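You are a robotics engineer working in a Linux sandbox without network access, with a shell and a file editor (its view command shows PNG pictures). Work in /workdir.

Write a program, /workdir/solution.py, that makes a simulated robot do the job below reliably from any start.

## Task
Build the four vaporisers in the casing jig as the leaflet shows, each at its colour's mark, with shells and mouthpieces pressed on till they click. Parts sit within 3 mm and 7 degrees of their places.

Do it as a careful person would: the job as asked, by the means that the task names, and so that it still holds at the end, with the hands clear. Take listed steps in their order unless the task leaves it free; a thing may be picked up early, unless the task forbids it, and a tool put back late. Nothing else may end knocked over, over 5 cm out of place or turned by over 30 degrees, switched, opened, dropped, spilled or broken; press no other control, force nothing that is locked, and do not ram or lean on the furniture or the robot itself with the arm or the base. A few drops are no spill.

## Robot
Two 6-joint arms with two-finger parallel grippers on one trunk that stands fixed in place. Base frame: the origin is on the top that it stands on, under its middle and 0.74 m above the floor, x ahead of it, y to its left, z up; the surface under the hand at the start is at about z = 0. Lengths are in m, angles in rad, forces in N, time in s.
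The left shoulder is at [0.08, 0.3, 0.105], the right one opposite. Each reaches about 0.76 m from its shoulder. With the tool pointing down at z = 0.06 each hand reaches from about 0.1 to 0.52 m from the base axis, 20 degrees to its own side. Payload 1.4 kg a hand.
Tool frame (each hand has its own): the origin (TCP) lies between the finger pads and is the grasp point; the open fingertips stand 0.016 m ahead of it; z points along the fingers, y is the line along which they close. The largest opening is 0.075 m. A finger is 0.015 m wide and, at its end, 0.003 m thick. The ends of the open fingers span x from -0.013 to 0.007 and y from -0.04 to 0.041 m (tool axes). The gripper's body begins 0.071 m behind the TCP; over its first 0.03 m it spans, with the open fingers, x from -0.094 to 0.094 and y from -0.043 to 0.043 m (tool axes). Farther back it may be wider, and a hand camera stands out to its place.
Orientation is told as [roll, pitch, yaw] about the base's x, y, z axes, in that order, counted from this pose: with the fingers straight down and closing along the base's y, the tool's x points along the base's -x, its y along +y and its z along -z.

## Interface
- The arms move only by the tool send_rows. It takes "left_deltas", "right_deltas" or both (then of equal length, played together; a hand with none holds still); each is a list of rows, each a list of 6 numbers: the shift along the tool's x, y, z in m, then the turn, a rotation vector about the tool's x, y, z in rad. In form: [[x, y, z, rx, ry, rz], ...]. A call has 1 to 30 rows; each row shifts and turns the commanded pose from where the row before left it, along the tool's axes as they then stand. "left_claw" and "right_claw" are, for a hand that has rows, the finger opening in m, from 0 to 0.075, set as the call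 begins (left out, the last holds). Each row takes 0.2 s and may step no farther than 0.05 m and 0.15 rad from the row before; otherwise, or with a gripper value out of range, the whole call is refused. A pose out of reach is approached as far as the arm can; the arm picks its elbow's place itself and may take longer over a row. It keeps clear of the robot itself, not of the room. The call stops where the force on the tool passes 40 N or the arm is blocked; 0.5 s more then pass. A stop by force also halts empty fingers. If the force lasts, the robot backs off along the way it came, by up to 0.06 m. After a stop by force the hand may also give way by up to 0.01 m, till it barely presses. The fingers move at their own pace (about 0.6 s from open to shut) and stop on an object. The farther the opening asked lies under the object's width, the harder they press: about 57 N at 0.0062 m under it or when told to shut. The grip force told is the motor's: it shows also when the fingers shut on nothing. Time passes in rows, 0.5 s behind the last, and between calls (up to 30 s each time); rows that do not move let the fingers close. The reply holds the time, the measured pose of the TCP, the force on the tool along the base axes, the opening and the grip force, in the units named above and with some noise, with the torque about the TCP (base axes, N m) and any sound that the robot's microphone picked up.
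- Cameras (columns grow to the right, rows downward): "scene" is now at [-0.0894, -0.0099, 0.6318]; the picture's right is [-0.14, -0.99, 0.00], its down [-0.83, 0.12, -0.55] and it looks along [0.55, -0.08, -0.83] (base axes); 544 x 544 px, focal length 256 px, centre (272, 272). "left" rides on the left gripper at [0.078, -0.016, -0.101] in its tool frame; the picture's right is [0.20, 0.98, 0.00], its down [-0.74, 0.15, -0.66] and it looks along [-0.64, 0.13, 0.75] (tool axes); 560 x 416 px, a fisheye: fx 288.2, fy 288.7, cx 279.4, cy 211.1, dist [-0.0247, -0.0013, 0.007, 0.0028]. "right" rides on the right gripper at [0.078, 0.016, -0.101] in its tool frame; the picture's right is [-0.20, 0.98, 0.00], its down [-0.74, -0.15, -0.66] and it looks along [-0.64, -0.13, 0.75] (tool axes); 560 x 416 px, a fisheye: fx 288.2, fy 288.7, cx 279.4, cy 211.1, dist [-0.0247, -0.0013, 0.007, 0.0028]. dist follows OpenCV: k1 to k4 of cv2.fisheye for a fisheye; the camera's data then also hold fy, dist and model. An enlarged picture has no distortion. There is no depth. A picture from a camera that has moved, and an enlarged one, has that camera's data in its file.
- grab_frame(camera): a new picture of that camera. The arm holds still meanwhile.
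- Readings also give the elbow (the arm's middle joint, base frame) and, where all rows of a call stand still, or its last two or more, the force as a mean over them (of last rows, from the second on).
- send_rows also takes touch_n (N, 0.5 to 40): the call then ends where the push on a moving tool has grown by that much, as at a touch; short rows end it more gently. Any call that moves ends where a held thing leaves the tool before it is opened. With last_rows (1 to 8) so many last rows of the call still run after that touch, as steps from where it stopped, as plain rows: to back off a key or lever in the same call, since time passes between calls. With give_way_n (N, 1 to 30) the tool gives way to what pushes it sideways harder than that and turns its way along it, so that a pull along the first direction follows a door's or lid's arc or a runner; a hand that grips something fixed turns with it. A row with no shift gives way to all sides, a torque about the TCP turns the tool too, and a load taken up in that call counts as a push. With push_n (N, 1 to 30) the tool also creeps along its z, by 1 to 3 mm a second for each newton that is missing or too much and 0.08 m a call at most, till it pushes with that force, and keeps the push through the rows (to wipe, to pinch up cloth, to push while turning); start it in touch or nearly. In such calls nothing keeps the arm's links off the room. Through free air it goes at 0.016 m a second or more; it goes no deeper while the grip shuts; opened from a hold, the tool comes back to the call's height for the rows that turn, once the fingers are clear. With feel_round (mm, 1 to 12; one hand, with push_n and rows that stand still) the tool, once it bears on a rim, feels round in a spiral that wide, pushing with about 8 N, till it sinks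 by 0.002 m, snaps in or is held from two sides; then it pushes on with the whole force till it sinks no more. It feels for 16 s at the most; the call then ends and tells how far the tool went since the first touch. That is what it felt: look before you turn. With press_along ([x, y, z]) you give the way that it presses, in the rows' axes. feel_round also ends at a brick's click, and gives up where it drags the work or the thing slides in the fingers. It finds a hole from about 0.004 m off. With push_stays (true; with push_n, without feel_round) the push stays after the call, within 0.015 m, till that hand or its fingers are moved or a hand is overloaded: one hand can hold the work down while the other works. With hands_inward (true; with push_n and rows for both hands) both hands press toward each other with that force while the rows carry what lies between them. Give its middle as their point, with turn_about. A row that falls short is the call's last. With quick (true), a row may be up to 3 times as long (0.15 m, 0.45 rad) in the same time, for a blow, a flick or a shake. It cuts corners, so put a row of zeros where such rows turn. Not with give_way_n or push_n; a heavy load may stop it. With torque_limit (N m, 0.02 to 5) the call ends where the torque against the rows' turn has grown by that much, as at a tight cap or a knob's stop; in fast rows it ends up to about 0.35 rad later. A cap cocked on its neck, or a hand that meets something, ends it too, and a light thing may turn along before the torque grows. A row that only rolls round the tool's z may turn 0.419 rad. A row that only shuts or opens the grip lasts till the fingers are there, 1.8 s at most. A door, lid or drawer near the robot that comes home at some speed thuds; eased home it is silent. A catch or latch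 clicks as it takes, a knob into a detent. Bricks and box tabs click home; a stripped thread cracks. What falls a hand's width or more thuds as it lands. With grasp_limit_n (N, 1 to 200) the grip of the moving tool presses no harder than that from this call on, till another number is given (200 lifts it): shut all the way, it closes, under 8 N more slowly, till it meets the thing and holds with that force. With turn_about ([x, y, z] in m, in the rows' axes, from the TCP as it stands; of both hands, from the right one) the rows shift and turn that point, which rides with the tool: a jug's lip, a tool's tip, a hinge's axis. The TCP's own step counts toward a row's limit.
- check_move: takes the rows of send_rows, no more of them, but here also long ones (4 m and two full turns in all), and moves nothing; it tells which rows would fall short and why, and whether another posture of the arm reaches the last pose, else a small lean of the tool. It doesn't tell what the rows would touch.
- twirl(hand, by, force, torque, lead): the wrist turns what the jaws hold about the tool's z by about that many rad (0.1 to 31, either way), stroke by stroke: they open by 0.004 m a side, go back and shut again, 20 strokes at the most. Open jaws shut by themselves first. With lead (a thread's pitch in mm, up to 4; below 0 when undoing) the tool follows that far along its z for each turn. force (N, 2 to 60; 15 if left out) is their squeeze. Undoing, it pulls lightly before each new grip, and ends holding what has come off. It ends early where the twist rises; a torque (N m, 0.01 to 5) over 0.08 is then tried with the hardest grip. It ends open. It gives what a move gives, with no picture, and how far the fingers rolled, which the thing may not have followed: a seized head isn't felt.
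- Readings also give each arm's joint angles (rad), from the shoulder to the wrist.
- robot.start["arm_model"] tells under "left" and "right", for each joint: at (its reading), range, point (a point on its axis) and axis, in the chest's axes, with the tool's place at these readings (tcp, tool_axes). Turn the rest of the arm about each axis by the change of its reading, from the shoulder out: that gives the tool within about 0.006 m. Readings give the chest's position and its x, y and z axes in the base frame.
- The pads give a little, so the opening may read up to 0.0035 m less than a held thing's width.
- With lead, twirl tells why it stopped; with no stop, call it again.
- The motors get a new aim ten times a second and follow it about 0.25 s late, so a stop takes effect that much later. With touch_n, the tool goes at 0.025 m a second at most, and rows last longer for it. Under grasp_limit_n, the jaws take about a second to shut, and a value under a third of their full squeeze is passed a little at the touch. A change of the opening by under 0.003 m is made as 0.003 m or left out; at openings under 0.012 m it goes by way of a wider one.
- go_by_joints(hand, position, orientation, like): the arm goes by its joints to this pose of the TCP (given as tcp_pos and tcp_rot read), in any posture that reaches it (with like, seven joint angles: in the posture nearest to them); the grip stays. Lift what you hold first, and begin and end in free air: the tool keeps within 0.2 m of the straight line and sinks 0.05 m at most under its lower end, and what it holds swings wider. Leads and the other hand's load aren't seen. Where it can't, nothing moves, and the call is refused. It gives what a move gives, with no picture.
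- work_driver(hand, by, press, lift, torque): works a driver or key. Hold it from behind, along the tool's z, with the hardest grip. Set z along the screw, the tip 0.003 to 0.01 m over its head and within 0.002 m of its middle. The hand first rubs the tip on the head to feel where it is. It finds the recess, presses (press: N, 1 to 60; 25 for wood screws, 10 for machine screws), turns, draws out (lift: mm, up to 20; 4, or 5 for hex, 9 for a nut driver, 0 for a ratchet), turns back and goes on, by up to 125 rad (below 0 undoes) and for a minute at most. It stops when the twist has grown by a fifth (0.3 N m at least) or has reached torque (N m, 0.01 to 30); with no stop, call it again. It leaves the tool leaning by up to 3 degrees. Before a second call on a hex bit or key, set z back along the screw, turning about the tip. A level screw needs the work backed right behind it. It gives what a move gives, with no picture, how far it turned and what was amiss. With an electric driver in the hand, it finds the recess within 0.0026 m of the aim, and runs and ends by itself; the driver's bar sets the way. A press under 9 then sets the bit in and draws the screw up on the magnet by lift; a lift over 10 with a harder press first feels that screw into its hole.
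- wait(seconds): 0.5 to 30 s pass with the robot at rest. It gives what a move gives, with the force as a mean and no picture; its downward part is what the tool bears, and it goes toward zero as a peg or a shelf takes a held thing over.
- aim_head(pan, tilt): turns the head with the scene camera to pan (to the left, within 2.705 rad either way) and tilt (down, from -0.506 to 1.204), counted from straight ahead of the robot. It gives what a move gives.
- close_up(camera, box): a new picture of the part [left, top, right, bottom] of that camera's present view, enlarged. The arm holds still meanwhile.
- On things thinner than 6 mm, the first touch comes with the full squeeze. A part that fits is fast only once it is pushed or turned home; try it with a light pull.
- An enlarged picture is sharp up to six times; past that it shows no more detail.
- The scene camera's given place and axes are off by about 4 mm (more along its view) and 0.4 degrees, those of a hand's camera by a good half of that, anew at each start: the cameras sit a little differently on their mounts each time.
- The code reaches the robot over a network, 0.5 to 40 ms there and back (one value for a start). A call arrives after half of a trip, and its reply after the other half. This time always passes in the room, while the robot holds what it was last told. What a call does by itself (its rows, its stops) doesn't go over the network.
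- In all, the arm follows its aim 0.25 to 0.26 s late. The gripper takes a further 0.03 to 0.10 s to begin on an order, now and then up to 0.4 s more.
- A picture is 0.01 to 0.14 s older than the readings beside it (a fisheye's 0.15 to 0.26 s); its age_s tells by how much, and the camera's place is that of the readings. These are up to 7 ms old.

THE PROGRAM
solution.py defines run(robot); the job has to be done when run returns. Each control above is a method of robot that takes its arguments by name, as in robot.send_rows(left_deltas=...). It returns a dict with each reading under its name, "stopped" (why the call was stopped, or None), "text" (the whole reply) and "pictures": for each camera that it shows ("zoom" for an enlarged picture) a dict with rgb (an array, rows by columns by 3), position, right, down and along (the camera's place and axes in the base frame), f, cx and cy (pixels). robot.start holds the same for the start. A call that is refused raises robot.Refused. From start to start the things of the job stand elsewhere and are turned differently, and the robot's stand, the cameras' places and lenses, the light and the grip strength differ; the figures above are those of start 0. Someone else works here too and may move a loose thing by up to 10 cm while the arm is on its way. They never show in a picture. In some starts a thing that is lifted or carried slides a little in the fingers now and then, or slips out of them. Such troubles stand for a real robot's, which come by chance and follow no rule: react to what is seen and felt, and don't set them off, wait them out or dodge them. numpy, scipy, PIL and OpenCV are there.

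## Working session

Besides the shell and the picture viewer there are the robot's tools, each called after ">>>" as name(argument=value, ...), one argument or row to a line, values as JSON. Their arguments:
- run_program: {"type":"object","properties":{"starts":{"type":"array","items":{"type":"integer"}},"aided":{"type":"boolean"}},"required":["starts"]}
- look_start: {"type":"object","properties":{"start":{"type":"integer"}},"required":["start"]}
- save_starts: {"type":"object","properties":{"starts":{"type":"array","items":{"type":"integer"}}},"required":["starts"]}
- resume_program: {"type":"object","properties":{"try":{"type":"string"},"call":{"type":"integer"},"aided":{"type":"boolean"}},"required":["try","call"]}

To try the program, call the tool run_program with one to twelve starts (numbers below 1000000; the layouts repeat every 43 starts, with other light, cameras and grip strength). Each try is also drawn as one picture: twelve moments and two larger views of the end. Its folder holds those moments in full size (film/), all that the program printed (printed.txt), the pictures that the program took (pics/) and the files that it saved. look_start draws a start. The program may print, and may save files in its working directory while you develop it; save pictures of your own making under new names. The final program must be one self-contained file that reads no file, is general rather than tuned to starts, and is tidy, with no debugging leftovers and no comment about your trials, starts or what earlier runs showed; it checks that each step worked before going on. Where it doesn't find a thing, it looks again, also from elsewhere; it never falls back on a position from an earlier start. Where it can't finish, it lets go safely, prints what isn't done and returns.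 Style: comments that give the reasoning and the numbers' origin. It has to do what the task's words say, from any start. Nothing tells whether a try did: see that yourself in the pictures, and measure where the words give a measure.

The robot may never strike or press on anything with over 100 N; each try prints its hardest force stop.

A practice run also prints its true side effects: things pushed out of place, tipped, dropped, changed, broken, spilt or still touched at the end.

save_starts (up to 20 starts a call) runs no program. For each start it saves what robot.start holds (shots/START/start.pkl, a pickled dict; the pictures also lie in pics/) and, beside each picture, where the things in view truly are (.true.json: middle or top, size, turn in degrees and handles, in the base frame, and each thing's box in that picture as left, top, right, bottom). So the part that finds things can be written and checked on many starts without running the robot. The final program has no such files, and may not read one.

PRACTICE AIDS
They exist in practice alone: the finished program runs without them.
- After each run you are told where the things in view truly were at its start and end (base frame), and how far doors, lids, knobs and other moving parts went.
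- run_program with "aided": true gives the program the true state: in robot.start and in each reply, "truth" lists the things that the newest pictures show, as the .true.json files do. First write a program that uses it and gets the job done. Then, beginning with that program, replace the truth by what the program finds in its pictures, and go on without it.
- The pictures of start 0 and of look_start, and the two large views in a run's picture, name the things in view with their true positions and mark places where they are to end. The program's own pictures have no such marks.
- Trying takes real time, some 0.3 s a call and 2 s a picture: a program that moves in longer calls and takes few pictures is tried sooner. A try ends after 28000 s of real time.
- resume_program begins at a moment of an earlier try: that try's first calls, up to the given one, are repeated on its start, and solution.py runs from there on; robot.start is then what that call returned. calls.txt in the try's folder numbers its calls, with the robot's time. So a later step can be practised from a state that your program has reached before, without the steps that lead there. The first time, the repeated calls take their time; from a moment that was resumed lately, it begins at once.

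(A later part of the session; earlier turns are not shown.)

```bash
cd /workdir; cat src/g_plan.py
```

```text
from f_arm import *  # DEV


# ---------------------------------------------------------------------------
# Planning: the robot as balls, routes between postures, and the choice of grips.
# ---------------------------------------------------------------------------
def finger_balls():
    """Balls (x, y, z, radius) that fill one finger; y counts from the opening."""
    sections, balls = np.array(FINGER[::-1], float).T, []
    for z, count in ((14.5, 4), (11, 5), (6, 5), (0, 5), (-8, 5), (-18, 5), (-30, 5), (-43, 5), (-58, 6)):
        x0, x1, y0, y1 = (np.interp(z, sections[0], column) for column in sections[1:])
        r = (y1 - y0) / 2
        balls += [(x, y0 + r, z, r) for x in np.linspace(x0 + r, x1 - r, count)]
    # The corners that meet the bench first when the hand leans.
    return np.array(balls + [(-8.4, 1.4, 15, 1), (6, 1.4, 15, 1), (6, 2, 8, 1.5), (-89, 12, -57, 7)]) * MM


FINGER_BALLS = finger_balls()
# The gripper's body and motor, and the camera on its strut (y as for the right hand).
BODY_BALLS = np.array([(x, y, -88, 22) for x in (-77, -45, -13) for y in (-28, 0, 28)]
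                      + [(-44, 0, -120, 40), (20, 4, -118, 20), (52, 10, -112, 18), (81, 16, -107, 20)]) * MM
# Link, and a ball in its frame: the upper arm first, then elbow, forearm and wrist.
LINK_BALLS = [(1, (0, 0, z), 46) for z in (70, 135, 200)] + [(2, (0, 0, 0), 56), (2, (-55, 0, 20), 50)] \
    + [(2, (-60, 0, z), 46) for z in (90, 165)] + [(3, (0, 0, 0), 50), (3, (-40, 0, 70), 45), (4, (0, 0, 10), 45)]
# The head's pole leans back from its foot between the arms.
POLE_BALLS = np.array([(5 - 0.28 * z, 0, z, 40) for z in range(30, 620, 45)] + [(-100, 0, 650, 90)]) * MM
FAR = 40 * MM  # more room than this counts as free


def hand_balls(opening, side):
    """The hand's balls in the tool's frame, for one opening or a stack of them."""
    finger = FINGER_BALLS + np.asarray(opening)[..., None, None] / 2 * [0, 1, 0, 0]
    body = np.broadcast_to(BODY_BALLS * [1, -side, 1, 1], finger.shape[:-2] + BODY_BALLS.shape)
    return np.concatenate([finger, finger * [1, -1, 1, 1], body], -2)


def placed(T, balls):
    """Balls moved by stacks of poses."""
    P = balls[..., :3] @ np.swapaxes(T[..., :3, :3], -1, -2) + T[..., None, :3, 3]
    return np.concatenate([P, np.broadcast_to(balls[..., 3:], P.shape[:-1] + (1,))], -1)


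def arm_balls(arm, Q, hand):
    frames = link_frames(arm.foot, Q)
    links = [placed(frames[link], np.array([[*at, r]]) * MM) for link, at, r in LINK_BALLS]
    return np.concatenate(links + [placed(frames[-1], hand)], -2)


def foot_balls(arm):
    return placed(arm.foot, np.array([(0, 0, -75, 50), (0, 0, -40, 50), (15, 0, 0, 55)]) * MM)


def room_among(things, balls):
    """How far each ball is from the nearest thing, up to FAR."""
    flat = balls.reshape(-1, 4)
    P, r = np.ascontiguousarray(flat[:, :3]), flat[:, 3]
    room = np.full(len(P), FAR)
    if len(P) and things:
        reach = cdist([t.middle for t in things], P) - r
        for thing, distance in zip(things, reach):
            near = np.flatnonzero(distance < thing.shape.radius + FAR)
            if len(near):
                distance = thing.shape.distance(apply(inv(thing.T), P[near])) - r[near]
                room[near] = np.minimum(room[near], distance)
    return room.reshape(balls.shape[:-1])


class Space:
    """What one arm has to keep clear of while the other is parked."""

    def __init__(self, arm, other, things, floor=0.0):
        self.arm, self.things, self.floor = arm, list(things), floor
        parked = arm_balls(other, PARKED, BODY_BALLS)
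        self.robot = np.vstack([POLE_BALLS, foot_balls(other), parked])

    def rooms(self, Q, opening, load=None):
        """For each posture, the room to things and the room over the bench.

        `load` is the held shape with its pose in the tool's frame.
        """
        hand = hand_balls(opening, self.arm.side)
        if load is not None:
            points = apply(load[1], load[0].points[::len(load[0].points) // 70])
            hand = np.vstack([hand, np.c_[points, np.full(len(points), MM)]])
        balls = arm_balls(self.arm, Q, hand)
        flat, n = balls.reshape(-1, 4), len(LINK_BALLS)
        apart = (cdist(flat[:, :3], self.robot[:, :3]) - self.robot[:, 3]).min(1) - flat[:, 3]
        own = np.concatenate([np.broadcast_to(foot_balls(self.arm), Q.shape[:-1] + (3, 4)), balls[..., :3, :]], -2)
        tip = balls[..., n - 3:, None, :]
        fold = np.linalg.norm(tip[..., :3] - own[..., None, :, :3], axis=-1) - tip[..., 3] - own[..., None, :, 3]
        # The robot's own guard against meeting itself steps in at between -5 and 13 mm between these balls.
        body = np.minimum(apart.reshape(balls.shape[:-1]).min(-1), fold.min((-1, -2)))
        room = np.min([room_among(self.things, balls).min(-1), np.maximum(body - 12 * MM, (body + 8 * MM) / 3),
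                       self.arm.from_barred(Q) - 20 * MM], axis=0)
        return room, (balls[..., n - 7:, 2] - balls[..., n - 7:, 3]).min(-1) - self.floor

    def room(self, Q, opening, load=None):
        return np.minimum(*self.rooms(Q, opening, load))

    def route(self, start, goal, opening, load, rng):
        """Postures, one per row, from start to goal; the rows are short where room is scarce."""
        ends = np.array([start, goal])
        end_room = np.maximum(self.room(ends, opening, load), MM)
        raised = joints_for(self.arm.foot, np.array([shift(z=z) @ T for T in link_frames(self.arm.foot, ends)[-1]
                                                     for z in (0.02, 0.045, 0.08, 0.13)]))
        edges = {}

        def edge(a, b):
            key = a.tobytes() + b.tobytes()
            if key not in edges:
                Q = np.linspace(a, b, 2 + int(norm((b - a) * REACH) / (12 * MM)))
                edges[key] = Q, self.room(Q, opening, load)
            return edges[key]

        # Corners are cut and the arm trails by some mm, so 25 mm is asked for, less near the ends.
        for care, count in ((1, 30), (1, 70), (0.6, 70), (0.3, 120)):
            share = rng.choice([0, 1, *rng.random(3)], (4 * count, 1))
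            picks = start + share * (goal - start) + [0, -0.2, -0.15, 0, 0, 0] \
                + rng.normal(size=(4 * count, 6)) * 0.3 * rng.random((4 * count, 1)) ** 0.5 * count / 50
            picks = np.vstack([raised, picks, PARKED])
            picks = picks[np.isfinite(self.arm.strain(picks))]
            nodes = np.vstack([ends, picks[self.room(picks, opening, load) > 0.7 * care * end_room.min()][:count]])
            length = cdist(nodes * REACH, nodes * REACH) + 0.04
            for _ in range(3 * count):
                total, before = dijkstra(length, indices=1, return_predecessors=True)
                if np.isinf(total[0]):
                    break
                stops = [0]
                while stops[-1] != 1:
                    stops.append(before[stops[-1]])
                for i, j in zip(stops, stops[1:]):
                    Q, room = edge(nodes[i], nodes[j])
                    away = cdist(Q * REACH, ends * REACH)
                    need = care * np.minimum((0.7 * end_room + 0.25 * away).min(1), 25 * MM)
                    if ((room < need) & (away.min(1) > 8 * MM)).any():
                        length[i, j] = length[j, i] = np.inf
                        break
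                else:
                    legs = [edge(nodes[i], nodes[j]) for i, j in zip(stops, stops[1:])]
                    return self.timed(np.vstack([leg[0] for leg in legs]), np.concatenate([leg[1] for leg in legs]))
        raise Trouble(f"no free way for the {self.arm.hand} arm")

    def timed(self, Q, room):
        """A densely sampled way as rows, each within the interface's limits."""
        T = link_frames(self.arm.foot, Q)[-1]
        turn = Rotation.from_matrix(np.swapaxes(T[:-1, :3, :3], 1, 2) @ T[1:, :3, :3]).magnitude()
        rows = np.max([np.linalg.norm(np.diff(T[:, :3, 3], axis=0), axis=1) / 0.046, turn / 0.14,
                       np.linalg.norm(np.diff(Q, axis=0) * REACH, axis=1)
                       / np.clip(1.6 * room[1:], 14 * MM, 64 * MM)], axis=0)
        clock = np.r_[0, np.cumsum(rows + 1e-9)]
        ticks = np.linspace(0, clock[-1], int(np.ceil(clock[-1])) + 1)[1:]
        return np.array([np.interp(ticks, clock, q) for q in Q.T]).T

    def vantages(self, point, distances, rng, count=2500):
        """Free postures from which the hand's camera sees the point beyond the fingers."""
        arm = self.arm
        sight = -unit(rng.normal(size=(count, 3)) * [1, 1, 0] * 0.5 + UP)
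        right = unit(np.cross(sight, rng.normal(size=(count, 3))))
        C = np.zeros((count, 4, 4)) + np.eye(4)
        # The fingers fill the picture's lower half, so the point is kept 18 degrees above its middle.
        C[:, :3, :3] = np.stack([right, np.cross(sight, right), sight], -1) @ rx(-18 * DEG)
        C[:, :3, 3] = point - sight * rng.uniform(*distances, (count, 1))
        Q = joints_for(arm.foot, C @ inv(arm.mount))
        keep = np.flatnonzero(arm.strain(Q) < 0.3)[:200]
        Q, eye = Q[keep], C[keep, :3, 3]
        ray = point + np.linspace(0.2, 0.9, 12)[:, None, None] * (eye - point)
        foot = foot_balls(arm)
        clear = room_among(self.things, np.concatenate([ray, np.zeros(ray.shape[:2] + (1,))], -1)).min(0) > 10 * MM
        clear &= (np.linalg.norm(ray[:, :, None] - foot[:, :3], axis=-1) > foot[:, 3]).all((0, 2))
        return Q[clear & (self.room(Q, arm.opening) > 22 * MM)]


TIP = FINGER[0][0] * MM  # the fingertips, ahead of the TCP
BACK = 32 * MM  # from this far back the hand looks at a part, and so far it withdraws
LIFT = 25 * MM
HOVER = 14 * MM  # over what a part goes onto, the hand first looks from this height
SPARES = ((7 * MM, 0.0), (4 * MM, 0.25), (2.2 * MM, 0.9))  # room between finger and part, and its cost


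class Grips:
    """Ways to hold a part: poses G of the tool in the part's frame, the widths between the jaws,
    the heights in the part that they close on, and what each costs."""

    def __init__(self, G, width, height, cost):
        self.G, self.width, self.height, self.cost = G, width, height, cost
        self.lean = np.arccos(np.clip(-G[:, 2, 2], -1, 1))
        self.family = np.unique(G[:, :3, :3].round(3).reshape(-1, 9) + 0.0, axis=0, return_inverse=True)[1].ravel()
        self.balls = placed(G, hand_balls(width, 1))

    def plus(self, G, width):
        """These and, last, a grip that a hand has now but that cannot be taken anew."""
        return Grips(np.r_[self.G, [G]], np.r_[self.width, width], np.r_[self.height, 0], np.r_[self.cost, np.inf])


@functools.lru_cache
def grips_of(kind, slants=(0,)):
    """A hold is (axis that the fingers close along, width, heights of its middle, cost, bites),
    a bite being how far the tips pass that middle. The tool may come from any side about the axis.
    With a slant, in degrees about the part's z, they close on its rounded corners instead."""
    holds = {CAP: [(1, 24, [7.5], -0.4, [0.5]), (0, 38, [7.5], 0, [0.5]),
                   (1, 19.5, [14.5], 1.4, [1, 0]), (0, 33.7, [14.5], 1.8, [1, 0])],
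             CORE: [(1, 18.4, [57, 63], 0, [8, 4, 1.5]), (0, 31.6, [57, 63], 0.4, [8, 4, 1.5])],
             SHELL: [(1, 24, [60, 48, 36], 0, [7, 3]), (0, 38, [60, 66, 48, 36], 0.4, [7, 3])],
             SEAL: [(1, 9.6, [10.5], 0, [4, 2, 0.5]), (0, 16, [10.5], 0.4, [4, 2, 0.5])],
             MOUTHPIECE: [(1, 10.4, [26], 0, [4, 2]), (0, 23, [24.5], 1.2, [4, 2]),
                          (0, 38, [9], 0.3, [6, 4, 2]), (1, 24, [9], 0.5, [2, 0.5])]}
    found, shape = [], next(iter(kind.shapes.values()))
    for (axis, width, heights, cost, bites), slant in itertools.product(holds[kind], slants):
        if slant and axis:
            continue
        width, cost = width + bool(slant), cost + bool(slant)
        for height, bite, angle, flip in itertools.product(heights, bites, np.arange(-180, 180, 6) * DEG, (1, -1)):
            y = flip * rz(slant * DEG)[:, axis]
            z = -rot(y * angle) @ UP
            G = pose(np.array([np.cross(y, z), y, z]).T, height * MM * UP + (bite * MM - TIP) * z)
            # Fingers that go 1 mm too deep must still not meet a wider piece of the part.
            balls = placed(G @ shift(z=MM), hand_balls((width + 0.8) * MM, 1))
            if (shape.distance(balls[:, :3]) > balls[:, 3]).all():
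                shallow = 0.8 * (max(bites) - bite) / max(max(bites) - min(bites), 1)
                found.append((G, width * MM, height * MM, cost + shallow + 0.02 * abs(height - heights[0])))
    return Grips(*(np.array(column) for column in zip(*found)))


class Move:
    """One carry: which arm takes the part with which grip, and in which pose it lets it go.

    `rest` is the pose that the part then settles in on the bench, None if it is built in.
    """

    def __init__(self, cost=np.inf, planner=None, arm=None, grip=0, target=None, release=0.0, rest=None):
        self.cost, self.arm, self.target, self.rest = cost, arm, target, rest
        self.begun = False  # the part stands on its seat already, and is not to be lifted
        if planner:
            self.part, grips = planner.part, planner.grips
            self.G, self.width, self.height = grips.G[grip], grips.width[grip], grips.height[grip]
            self.opening, self.release = self.width + 2 * planner.picks[arm][1][grip], self.width + 2 * release


def cheapest(moves):
    return min(moves, key=lambda move: move.cost, default=Move())


class Planner:
    """Chooses grips and, where one grip will not do, places to set the part down between them.

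    Costs come as one number for each grip, inf where that grip cannot be had.
    """

    REGRIP = 1.5  # the cost of setting a part down and taking it again

    def __init__(self, arms, things, part, zone, width=0.0):
        """`width` is that of the grip, where a hand already holds the part."""
        self.arms, self.part, self.zone, self.grips = arms, part, zone, grips_of(part.kind)
        self.holder = next((arm for arm in arms if arm.held is part), None)
        if self.holder:
            self.grips = self.grips.plus(inv(self.holder.in_hand), width)
        self.things = [t for t in things if t is not part]
        self.jig = next(t for t in things if t.shape is JIG)
        self.spaces = {arm: Space(arm, other, self.things) for arm, other in zip(arms, arms[::-1])}
        self.picks = self.ways_to_pick()
        if not self.can_pick():  # it may lie along a wall, or crosswise at the end of an arm's reach
            self.grips = grips_of(part.kind, (0, -15, 15))
            self.picks = self.ways_to_pick()

    def above_bench(self, T):
        balls = self.grips.balls
        return (balls[..., :3] @ T[2, :3] + T[2, 3] - balls[..., 3]).min(-1) > 1.2 * MM

    def rate(self, arm, T, wanted=True, rise=LIFT):
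        """The cost of each wanted grip on the part at T, and the spare opening that it has there."""
        cost, spare = np.full(len(self.grips.G), np.inf), np.zeros(len(self.grips.G))
        index = np.flatnonzero(wanted & self.above_bench(T))
        tool = T @ self.grips.G[index]
        stops = [tool, tool @ shift(z=-BACK / 3), tool @ shift(z=-BACK), shift(z=rise / 2) @ tool, shift(z=rise) @ tool]
        Q = joints_for(arm.foot, np.array(stops))
        strain = arm.strain(Q).max(0)
        again = np.isfinite(strain)
        for extra, price in SPARES:
            index, Q, strain = index[again], Q[:, again], strain[again]
            if len(index) == 0:
                break
            room, floor = (r.min(0) for r in self.spaces[arm].rooms(Q, self.grips.width[index] + 2 * extra))
            now = price + strain + 2 * ramp(-room, -7 * MM, -MM) ** 2 + 0.5 * ramp(-floor, -3 * MM, -MM)
            better = (room > 1.2 * MM) & (floor > MM) & (now < cost[index])
            cost[index[better]], spare[index[better]] = now[better], extra
            again = (room < 7 * MM) & (room > -8 * MM)
        return cost, spare

    def ways_to_pick(self):
        """For each arm, the cost of each grip on the part as it is, and the spare opening for it."""
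        picks, G = {}, self.grips.G
        for arm in self.arms:
            if self.holder:
                picks[arm] = np.where(np.isinf(self.grips.cost) & (arm is self.holder), 0, np.inf), np.zeros(len(G))
                continue
            cost, spare = self.rate(arm, self.part.T)
            for failed in (grip for hand, grip in self.part.failed if hand is arm):
                cost += 1.5 * ramp((G[:, :3, :3] * failed[:3, :3]).sum((1, 2)), 2.6, 3)  # like it within 37 degrees
            picks[arm] = cost + self.grips.cost, spare
        return picks

    def can_pick(self):
        return any(np.isfinite(cost).any() for cost, _ in self.picks.values())

    def builds(self, seats):
        """(arm, seat, costs, spares) for each arm and each way round that the part may sit."""
        kind, builds = self.part.kind, []
        for arm, T in itertools.product(self.arms, seats):
            cost, spare = self.rate(arm, shift(z=kind.drop) @ T, self.grips.lean < kind.lean, kind.rise + HOVER)
            # The wrist is soft: a push goes straight down only if the wrist stands over the part.
            wrist = levers(link_frames(arm.foot, joints_for(arm.foot, T @ self.grips.G)), T[:3, 3])[:, 3:, 2]
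            builds.append((arm, T, cost + np.nan_to_num(wrist ** 2).sum(1) / kind.lever ** 2, spare))
        return builds

    def spots(self):
        """Free places on the bench, the roomiest first, with what each costs."""
        xy = np.stack(np.meshgrid(np.arange(0.1, 0.48, 0.015), np.arange(-0.5, 0.5, 0.015)), -1).reshape(-1, 2)
        xy = xy[[self.zone((x, y, 0), 40 * MM) for x, y in xy]]
        room = room_among(self.things, np.c_[xy, np.full(len(xy), 5 * MM), np.full(len(xy), 28 * MM)])
        chosen = []
        for i in np.argsort(-room, kind="stable")[:(room > 0).sum()]:
            if np.linalg.norm(xy[chosen] - xy[i], axis=1).min(initial=1) > 0.05:
                chosen.append(i)
        # Short carries are the safer ones.
        way = sum(np.linalg.norm(xy[chosen] - t.middle[:2], axis=1) for t in (self.part, self.jig))
        return xy[chosen], 0.6 * (1 - room[chosen] / FAR) + 0.7 * (way - norm((self.part.middle - self.jig.middle)[:2]))

    def places(self):
        """Poses to let the part go in, the poses that it then comes to rest in, and their costs."""
        kind, shape, found = self.part.kind, self.part.shape, []
        xy, prices = self.spots()
        for R, tilt, price in kind.ways_down:
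            held, down = resting(shape, rx(tilt) @ R, np.zeros(2)), resting(shape, R, np.zeros(2))
            down[:2, 3] += (apply(held, shape.corners) - apply(down, shape.corners))[np.argmin(shape.corners @ held[2, :3]), :2] * [0, 1]
            for (x, y), extra in zip(xy, prices):
                for yaw in np.arange(0, 360, 30) * DEG:
                    T = pose(rz(yaw), (x, y, 0))
                    found.append((T @ held, T @ down, price + extra))
        return [np.array(column) for column in zip(*found)]

    def table(self, arm, places):
        """The cost of each grip at each of many places, with no look at the things around.

        Grips that differ only by some millimetres along the part are reckoned as one.
        """
        table = np.full((len(places), len(self.grips.G)), np.inf, np.float32)
        tilts = np.round(places[:, 2, :3], 3)
        for tilt in np.unique(tilts, axis=0):
            rows = np.flatnonzero((tilts == tilt).all(1))
            usable = np.flatnonzero(self.above_bench(places[rows[0]]))
            _, first, same = np.unique(self.grips.family[usable], return_index=True, return_inverse=True)
            tool = places[rows, None] @ self.grips.G[usable[first]]
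            strain = arm.strain(joints_for(arm.foot, np.array([tool, tool @ shift(z=-BACK)]))).max(0)
            table[np.ix_(rows, usable)] = strain[:, same]
        return table

    def by_way_of(self, builds=None, away_from=()):
        """The best move to a free place, with what it costs to go on from there to the `builds`."""
        held, down, price = self.places
        price = price + self.REGRIP + sum(6 * ramp(-np.linalg.norm((down[:, :3, 3] - P)[:, :2], axis=1), -0.17, -0.1)
                                          for P in away_from)
        puts = {arm: self.table(arm, held) for arm in self.arms}
        onward, after = {}, 0.0
        if builds:
            takes = {arm: self.table(arm, down) + self.grips.cost for arm in self.arms}
            onward = {arm: np.min([cost for a, _, cost, _ in builds if a is arm], axis=0) for arm in self.arms}
            for further in (True, True, False):  # it may have to be set down twice more
                after = np.min([(takes[arm] + onward[arm]).min(1) for arm in self.arms], axis=0)
                if further:
                    onward = {arm: np.minimum(onward[arm], (puts[arm] + (price + after + 1)[:, None]).min(0))
                              for arm in self.arms}
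        hoped = np.min([(puts[arm] + self.picks[arm][0]).min(1) for arm in self.arms], axis=0) + price + after
        best = Move()
        for tried in range(80):
            k = hoped.argmin()
            if hoped[k] >= best.cost - 0.2 or (tried > 10 and np.isfinite(best.cost)):
                break
            rest = np.inf if builds else 0
            for arm, cost in onward.items():
                hope = takes[arm][k] + cost
                wanted = np.isfinite(hope) & (hope <= np.sort(hope)[50])
                rest = min(rest, (self.rate(arm, down[k], wanted)[0] + self.grips.cost + cost).min())
            for arm in self.arms if np.isfinite(rest) else ():
                cost = self.picks[arm][0]
                hope = puts[arm][k] + cost
                put, release = self.rate(arm, held[k], np.isfinite(hope) & (hope <= np.sort(hope)[50]))
                total = cost + put + price[k] + rest
                i = total.argmin()
                best = cheapest([best, Move(total[i], self, arm, i, held[k], release[i], down[k])])
            # What was wrong with this place is likely to be wrong with its neighbours, too.
            hoped += 0.15 * (np.linalg.norm(held[:, :3, 3] - held[k, :3, 3], axis=1) < 0.04)
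            hoped[k] = np.inf
        return best

    def straight_in(self, builds):
        """The best move that builds the part in with one grip."""
        moves = []
        for arm, T, cost, release in builds:
            total = self.picks[arm][0] + cost
            i = total.argmin()
            moves.append(Move(total[i], self, arm, i, T, release[i]))
        return cheapest(moves)

    def to_seat(self, seats):
        """The first move of the best way to build the part in; its cost is inf if there is none."""
        if not self.can_pick():
            return Move()
        builds = self.builds(seats)
        move = self.straight_in(builds)
        if move.cost > self.REGRIP + 1 and any(np.isfinite(cost).any() for _, _, cost, _ in builds):
            return cheapest([move, self.by_way_of(builds)])
        return move

    def aside(self, seats, away_from=()):
        """The best move to a free place; if it can be, one from which the part can be built in later."""
        if not self.can_pick():
            return Move()
        move = self.by_way_of(self.builds(seats), away_from)
        return move if np.isfinite(move.cost) else self.by_way_of(None, away_from)
```

```bash
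cd /workdir; cat src/h_bench.py
```

```text
from g_plan import *  # DEV


# ---------------------------------------------------------------------------
# The bench: what stands where, as the cameras last saw it.
# ---------------------------------------------------------------------------
NARROW = 14 * MM  # fingers this close hide little from their camera
HIGH = 95 * MM  # over a core that was not seen, even one that stands on the jig


class Nest:
    """A place in the jig, and the parts built in it so far."""

    def __init__(self, jig, k, colour):
        self.T, self.colour, self.parts = jig.T @ shift((k - 1.5) * PITCH * MM, 0, PLATE * MM), colour, []
        self.doubtful, self.troubles = False, 0

    @property
    def kind(self):
        """What goes in next; None when it is complete."""
        return STEPS[len(self.parts)] if len(self.parts) < len(STEPS) else None

    def takes(self, part):
        return part.kind is self.kind and part.paint in (self.colour, WHITE)

    def seats(self, kind):
        """The ways round that a part may sit, over the cap as that lies."""
        T = self.under(self.parts[0].T if self.parts else self.T, self.T) @ shift(z=kind.level)
        return [T, T @ HALF_TURN][:1 + kind.symmetric]

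    def under(self, T, like):
        """The upright pose on the plate under pose T, the same way round as pose `like`."""
        M = inv(self.T) @ T
        yaw = wrap(np.arctan2(M[1, 0], M[0, 0]), np.pi) + np.pi * (like[:3, 0] @ self.T[:3, 0] < 0)
        return self.T @ pose(rz(yaw), (*M[:2, 3], 0))

    def begun(self, part):
        """The seat of a part that is already on its way there, and needs only a push."""
        for seat in self.seats(part.kind) if part.kind.clicks else ():
            height = np.clip(part.T[2, 3] - seat[2, 3], 0, part.kind.lips[0] - 2 * MM)
            if within(shift(z=height) @ seat, part.T, (0, 0, 0), 4 * MM, 7):
                return seat
        return None


class Bench:
    def __init__(self, robot):
        self.robot, self.rng = robot, np.random.default_rng(0)
        self.arms = [Arm(robot, hand) for hand in ("left", "right")]
        self.parts, self.nests = new_parts(), []
        self.jig, self.furniture = None, []
        self.base = [Thing("pole", POLE_FOOT, shift(5 * MM))] + [
            Thing("plate", ARM_PLATE, shift(*arm.read_foot[:2, 3])) for arm in self.arms]
        self.out = None  # the arm that is not parked
        self.misread = []  # what the scene camera took for a part, and a hand's camera did not

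    def things(self, without=None):
        """All that stands on the bench."""
        held = [arm.held for arm in self.arms]
        return [t for t in self.base + self.furniture + self.parts
                if t.T is not None and t is not without and t not in held]

    def near(self, point, without=None):
        return [t for t in self.things(without) if t.shape.radius < 0.2 and norm(t.middle - point) < t.shape.radius + 0.12]

    def loose(self):
        """The parts that are not built in, and whose places are known."""
        built = [part for nest in self.nests for part in nest.parts]
        return [part for part in self.parts if part.T is not None and part not in built]

    def missing(self):
        return [part for part in self.parts if part.T is None]

    def space(self, arm, floor=0.0):
        return Space(arm, self.arms[arm is self.arms[0]], self.things(), floor)

    # -- Getting about ----------------------------------------------------------

    def travel(self, arm, Q, opening=None, floor=0.0):
        """Takes an arm to a posture through free air, after parking the other."""
        if self.out not in (None, arm):
            self.park()
        self.out = arm
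        load = (arm.load, arm.in_hand) if arm.held else None
        width = arm.read("gripper_width") if opening is None else max(opening, arm.opening)
        space = self.space(arm, floor)
        try:
            path = space.route(arm.posture, Q, width, load, self.rng)
        except Trouble:
            if space.room(arm.posture, width, load) < 5 * MM:  # hemmed in: straight up is the way out
                arm.line(shift(z=40 * MM) @ arm.tool @ shift(z=-15 * MM), step=8 * MM, rest=1)
            raise
        if load:  # DEV
            dev.say("   carry", len(path), "rows, top %.0f" % (link_frames(arm.foot, path)[-1][:, 2, 3].max() / MM))  # DEV
        arm.follow(path, opening)

    def go(self, arm, T, opening=None):
        Q = joints_for(arm.foot, T)
        if np.isnan(Q).any():
            raise Trouble(f"the {arm.hand} arm is too short")
        self.travel(arm, Q, opening)

    def park(self):
        if self.out:
            self.travel(self.out, PARKED)
            self.out = None

    def unfold(self):
        """From the start, both hands go straight up and back; nothing has been seen yet."""
        for arm in self.arms:
            if self.jig is None and norm((arm.posture - PARKED) * REACH) > 0.05:
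                arm.learn_mount()
                Q = np.linspace(arm.posture, PARKED, 40)
                arm.follow(self.space(arm).timed(Q, np.full(len(Q), FAR)), 40 * MM)

    # -- The scene camera -------------------------------------------------------

    def overview(self, pan=0.0, tilt=1.05):
        """One sharp picture of the bench, put together from enlarged tiles; None without a jig in it."""
        self.robot.aim_head(pan=pan, tilt=tilt)
        frame = self.robot.grab_frame(camera="scene")["pictures"]["scene"]
        gains = white_balance(frame["rgb"][200:350, 200:350])
        coarse = View(frame, gains)
        jig = self.jig.T if self.jig else find_jig(coarse)
        if jig is None:
            return None
        corners = [(x, jig[1, 3] + y, 0) for x in (-0.05, 0.62) for y in (-0.5, 0.42)]
        uv = np.clip(coarse.pixels(np.array(corners)), 0, coarse.size - 1)
        low, high = uv.min(0) - (0, 12), uv.max(0)
        f = 1000  # gives about 1.3 px per mm at the bench
        zoom, tile = f / frame["f"], coarse.size[0] * frame["f"] / f
        centre = (np.array([frame["cx"], frame["cy"]]) - low) * zoom
        size = tuple(int(n) for n in (high - low) * zoom)
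        image, tiles = np.zeros((size[1], size[0], 3), np.uint8), [frame]
        counts = np.ceil((high - low) / (0.98 * tile)).astype(int)
        for u, v in itertools.product(*(np.linspace(a, max(a, b - tile), n) for a, b, n in zip(low, high, counts))):
            u, v = np.clip((u, v), 0, coarse.size - tile)
            box = [float(x) for x in (u, v, u + tile, v + tile)]
            tiles.append(self.robot.close_up(camera="scene", box=box)["pictures"]["zoom"])
        for picture in tiles:
            k = f / picture["f"]
            M = np.c_[k * np.eye(2), centre - 0.5 - k * (np.array([picture["cx"], picture["cy"]]) - 0.5)]
            cv2.warpAffine(picture["rgb"], M, size, image, cv2.INTER_LINEAR, cv2.BORDER_TRANSPARENT)
        view = View(dict(frame, rgb=image, f=f, cx=centre[0], cy=centre[1]), gains)
        # The jig lies level on the bench, which tells how the camera truly sits.
        prior = spread([6, 6, 12], 0.4, view.C[:3, :3]) + spread(0, [0, 0, 3])
        fit = locate(view, JIG, jig, prior, [part for part in self.parts if part.T is not None], 8 * MM)
        dev.say("jig support", fit.support)  # DEV
        if fit.support < 0.4:
            return None
        if self.jig is None:
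            P, ray = fit.world[:3, 3], fit.world[:3, 3] - view.C[:3, 3]
            self.jig = Thing("jig", JIG, pose(rz(np.arctan2(fit.world[1, 0], fit.world[0, 0])), P - ray * P[2] / ray[2]))
            self.nests = [Nest(self.jig, k, colour) for k, colour in enumerate(COLOURS)]
        view.C = self.jig.T @ inv(fit.T)
        return view

    def furnish(self, view):
        """Rack, leaflet and the next station's lid are sought where the station's plan has them,
        counted from the jig; the walls belong to the bench that the jig is screwed to."""
        self.furniture = [self.jig]
        for name, shape, place, play in (("rack", RACK, (0, 0.114), 15), ("leaflet", LEAFLET, (0, 0.218), 15),
                                         ("lid", LID, (-0.42, 0.045), 8)):
            fit = locate(view, shape, self.jig.T @ shift(*place), spread([play, play, 0.5], [0.1, 0.1, 3]), slack=2 * play * MM)
            dev.say(name, fit.support, dev.six(gap(self.jig.T @ shift(*place), fit.world)))  # DEV
            self.furniture.append(Thing(name, shape, fit.world))
        for size, place in (((100, 1400), (0.572, 0)), ((2000, 100), (0, 0.462)), ((420, 420), (-0.7, 0.18))):
            height = 900 if 100 in size else 150
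            self.furniture.append(Thing("wall", Shape([block(MIXED, 0, height, *size)], spacing=1), self.jig.T @ shift(*place)))

    def zone(self, P, margin=0.0):
        """Whether a part of this job can be at P: between lid and wall, and not behind the leaflet."""
        x, y, _ = apply(inv(self.jig.T), P)
        return (-0.37 + margin < x < 0.52 - margin and y + margin < (0.225 if abs(x) < 0.21 + margin else 0.4)
                and P[0] > -0.08 + margin)

    def robot_screens(self):
        """The robot as it hides the bench from a camera."""
        screens = [self.base[0]]
        for arm in self.arms:
            screens.append(Thing("foot", ARM_FOOT, shift(*arm.read_foot[:2, 3])))
            screens.append(Thing("upper arm", UPPER_ARM, link_frames(arm.foot, arm.posture)[1]))
        return screens

    def gone(self, view, screens, part):
        """Whether a view shows that a part is not where it was thought."""
        others = self.near(part.middle, part) + screens
        corners = apply(part.T, part.shape.corners)
        if in_sight(view, view.C, corners[corners[:, 2] > part.middle[2]], others).mean() < 0.7:
            return False
        fit = locate(view, part.shape, part.T, spread(2.5, 2), others, 6 * MM, fine=False)
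        if fit.support < 0.6:  # DEV
            dev.say("   doubt", part.name, "%.2f" % fit.support, fit.count, dev.six(gap(part.T, fit.world)))  # DEV
        return fit.support < 0.45 or not within(part.T, fit.world, part.shape.centre, 7 * MM, 12)

    def search(self, view, screens, distance, parts, askew=False):
        """Seeks missing parts in a view. Returns the places of the paint that is still unexplained."""
        search = Search(view, self.furniture[:3] + self.base[1:], screens, self.zone, distance, askew)
        for part in search.run(parts, [part for part in self.parts if part.T is not None]):
            part.clicked = False
            dev.say("found", part.name, (part.middle * 1e3).round(), "tilt", round(np.arccos(part.T[2, 2]) / DEG), "askew" * askew)  # DEV
        gain = search.gains()
        return [P for paint in {part.paint for part in parts if part.T is None} for _, _, P in search.patches(gain, paint)]

    def survey(self):
        """Checks the whole bench with the scene camera. Returns the view and what hides things in it."""
        self.park()
        views = (self.overview(*aim) for aim in ((0, 1.05), (-0.3, 0.95), (0.3, 0.95)))
        view = next((view for view in views if view is not None), None)
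        if view is None:
            raise Trouble("the jig is not to be seen")
        self.furnish(view)
        screens = self.robot_screens()
        for part in [part for part in self.loose() if self.gone(view, screens, part)]:
            part.lose()
        for nest in self.nests:  # while the top part is in its place, so are those under it
            top = [part for part in nest.parts if part.kind is not SEAL][-1:]
            nest.doubtful |= any(self.gone(view, screens, part) for part in top)
        return view, screens

    # -- The hand cameras -------------------------------------------------------

    def calibrate(self, arm):
        """Shows the arm the jig from the postures that teach it most."""
        space = self.space(arm, HIGH)
        choices = np.vstack([space.vantages(self.jig.T[:3, 3], (0.22, far), self.rng)[:40] for far in (0.29, 0.4)])
        good, mounted = 0, 0

        def worth(Q):
            read = arm.as_read(Q)
            slopes = arm.slopes(lambda errors: inv(arm.camera(errors, read)) @ self.jig.T)
            far = norm(arm.camera(None, read)[:3, 3] - self.jig.T[:3, 3]) / 0.25
            return (np.linalg.slogdet(slopes @ arm.doubt @ slopes.T + arm.REST * far ** 2)[1] - 12 * np.log(far)
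                    - 2 * norm((Q - arm.posture) * REACH))

        for _ in range(min(10, len(choices))):
            best = np.argmax([worth(Q) for Q in choices])
            self.travel(arm, choices[best], NARROW if mounted else 40 * MM, HIGH)
            choices = np.delete(choices, best, 0)
            if mounted < 2:
                mounted += arm.learn_mount()
            view = arm.look(apply(self.jig.T, JIG.corners) if good else None, 20 * MM)
            before = arm.camera()  # DEV
            fit = arm.find(view, JIG, self.jig.T, np.zeros((6, 6)), self.things(self.jig), trust=0.55)
            dev.fit(view, fit, "calibrate")  # DEV
            dev.say("   surprise %.1f" % fit.surprise, dev.six(gap(before, arm.camera())), "left", dev.six(gap(self.jig.T, fit.world)))  # DEV
            good += fit.support > 0.55 and fit.surprise < 5
            if good == 5:
                break
        dev.say(arm.hand, dev.six(arm.errors[:6]), arm.errors[6:16] / DEG, dev.six(arm.errors[16:]))  # DEV
        if good < 3:
            raise Trouble(f"the {arm.hand} hand's camera does not find the jig")
        arm.calibrated = True

    def go_and_see(self, point, distances, points, weights, things, floor=0.0):
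        """Takes a hand's camera to where it sees most of the weighted points past the things.
        Returns that arm, or None if neither has a view of the point."""
        options = []
        for arm in self.arms:
            for Q in self.space(arm, floor).vantages(point, distances, self.rng)[:16]:
                tool = link_frames(arm.foot, Q)[-1]
                seen = in_sight(arm.lens, tool @ arm.mount, points, things + [Thing("fingers", fingers_shape(NARROW), tool)])
                options.append((weights[seen].sum() * (1 if arm is self.out else 0.9), arm, Q))
        if not options:
            return None
        _, arm, Q = max(options, key=lambda option: option[0])
        self.travel(arm, Q, NARROW, floor)
        return arm

    def scout(self, view, screens, patches, looks):
        """Seeks the missing parts with the hands' cameras: where the scene camera's view has
        unexplained paint, where they were last seen, and where that view could not see."""
        cells = np.array([(x, y, 25 * MM) for x in np.arange(-0.06, 0.62, 0.02) for y in np.arange(-0.7, 0.7, 0.02)
                          if self.zone((x, y, 0)) and np.hypot(x - 0.06, abs(y) - 0.3) < 0.65])
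        cells = cells[room_among(self.things() + screens, np.c_[cells, np.zeros(len(cells))]) > 0]
        cells[room_among(self.furniture[:2], np.c_[cells, np.zeros(len(cells))]) > 20 * MM, 2] = 10 * MM

        def around(P, radius):
            return np.exp(-0.5 * (np.linalg.norm((cells - P)[:, :2], axis=1) / radius) ** 2)

        weights = np.where(in_sight(view, view.C, cells, self.things() + screens), 0.05, 1.0)
        for part in self.missing():
            if part.last_seen is not None:
                weights *= 1 + 5 * around(part.last_seen, 0.12)
                weights += 3 * around(part.last_seen, 0.04)
        weights += sum(8 * around(P, 0.02) for P in patches)
        for _ in range(looks):
            if not self.missing():
                return
            point = cells[(np.exp(-0.5 * (cdist(cells, cells) / 0.04) ** 2) @ weights).argmax()]
            close = around(point, 0.11) > 0.6
            arm = self.go_and_see(point, (0.21, 0.3), cells[close], weights[close],
                                  self.things() + self.robot_screens()[1::2], HIGH)
            weights *= 1 - 0.6 * around(point, 0.04)
            if arm:
                view, screens = arm.look(cells[close]), self.robot_screens() + arm.screens()
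                for part in self.loose():
                    if norm(part.middle - point) < 0.11 and self.gone(view, screens, part):
                        part.lose()
                for askew in (False, True):
                    self.search(view, screens, norm(point - view.C[:3, 3]), self.missing(), askew)
                weights[close & in_sight(view, view.C, cells, self.things() + screens)] *= 0.15
                dev.scene(view, self.parts, screens)  # DEV
```

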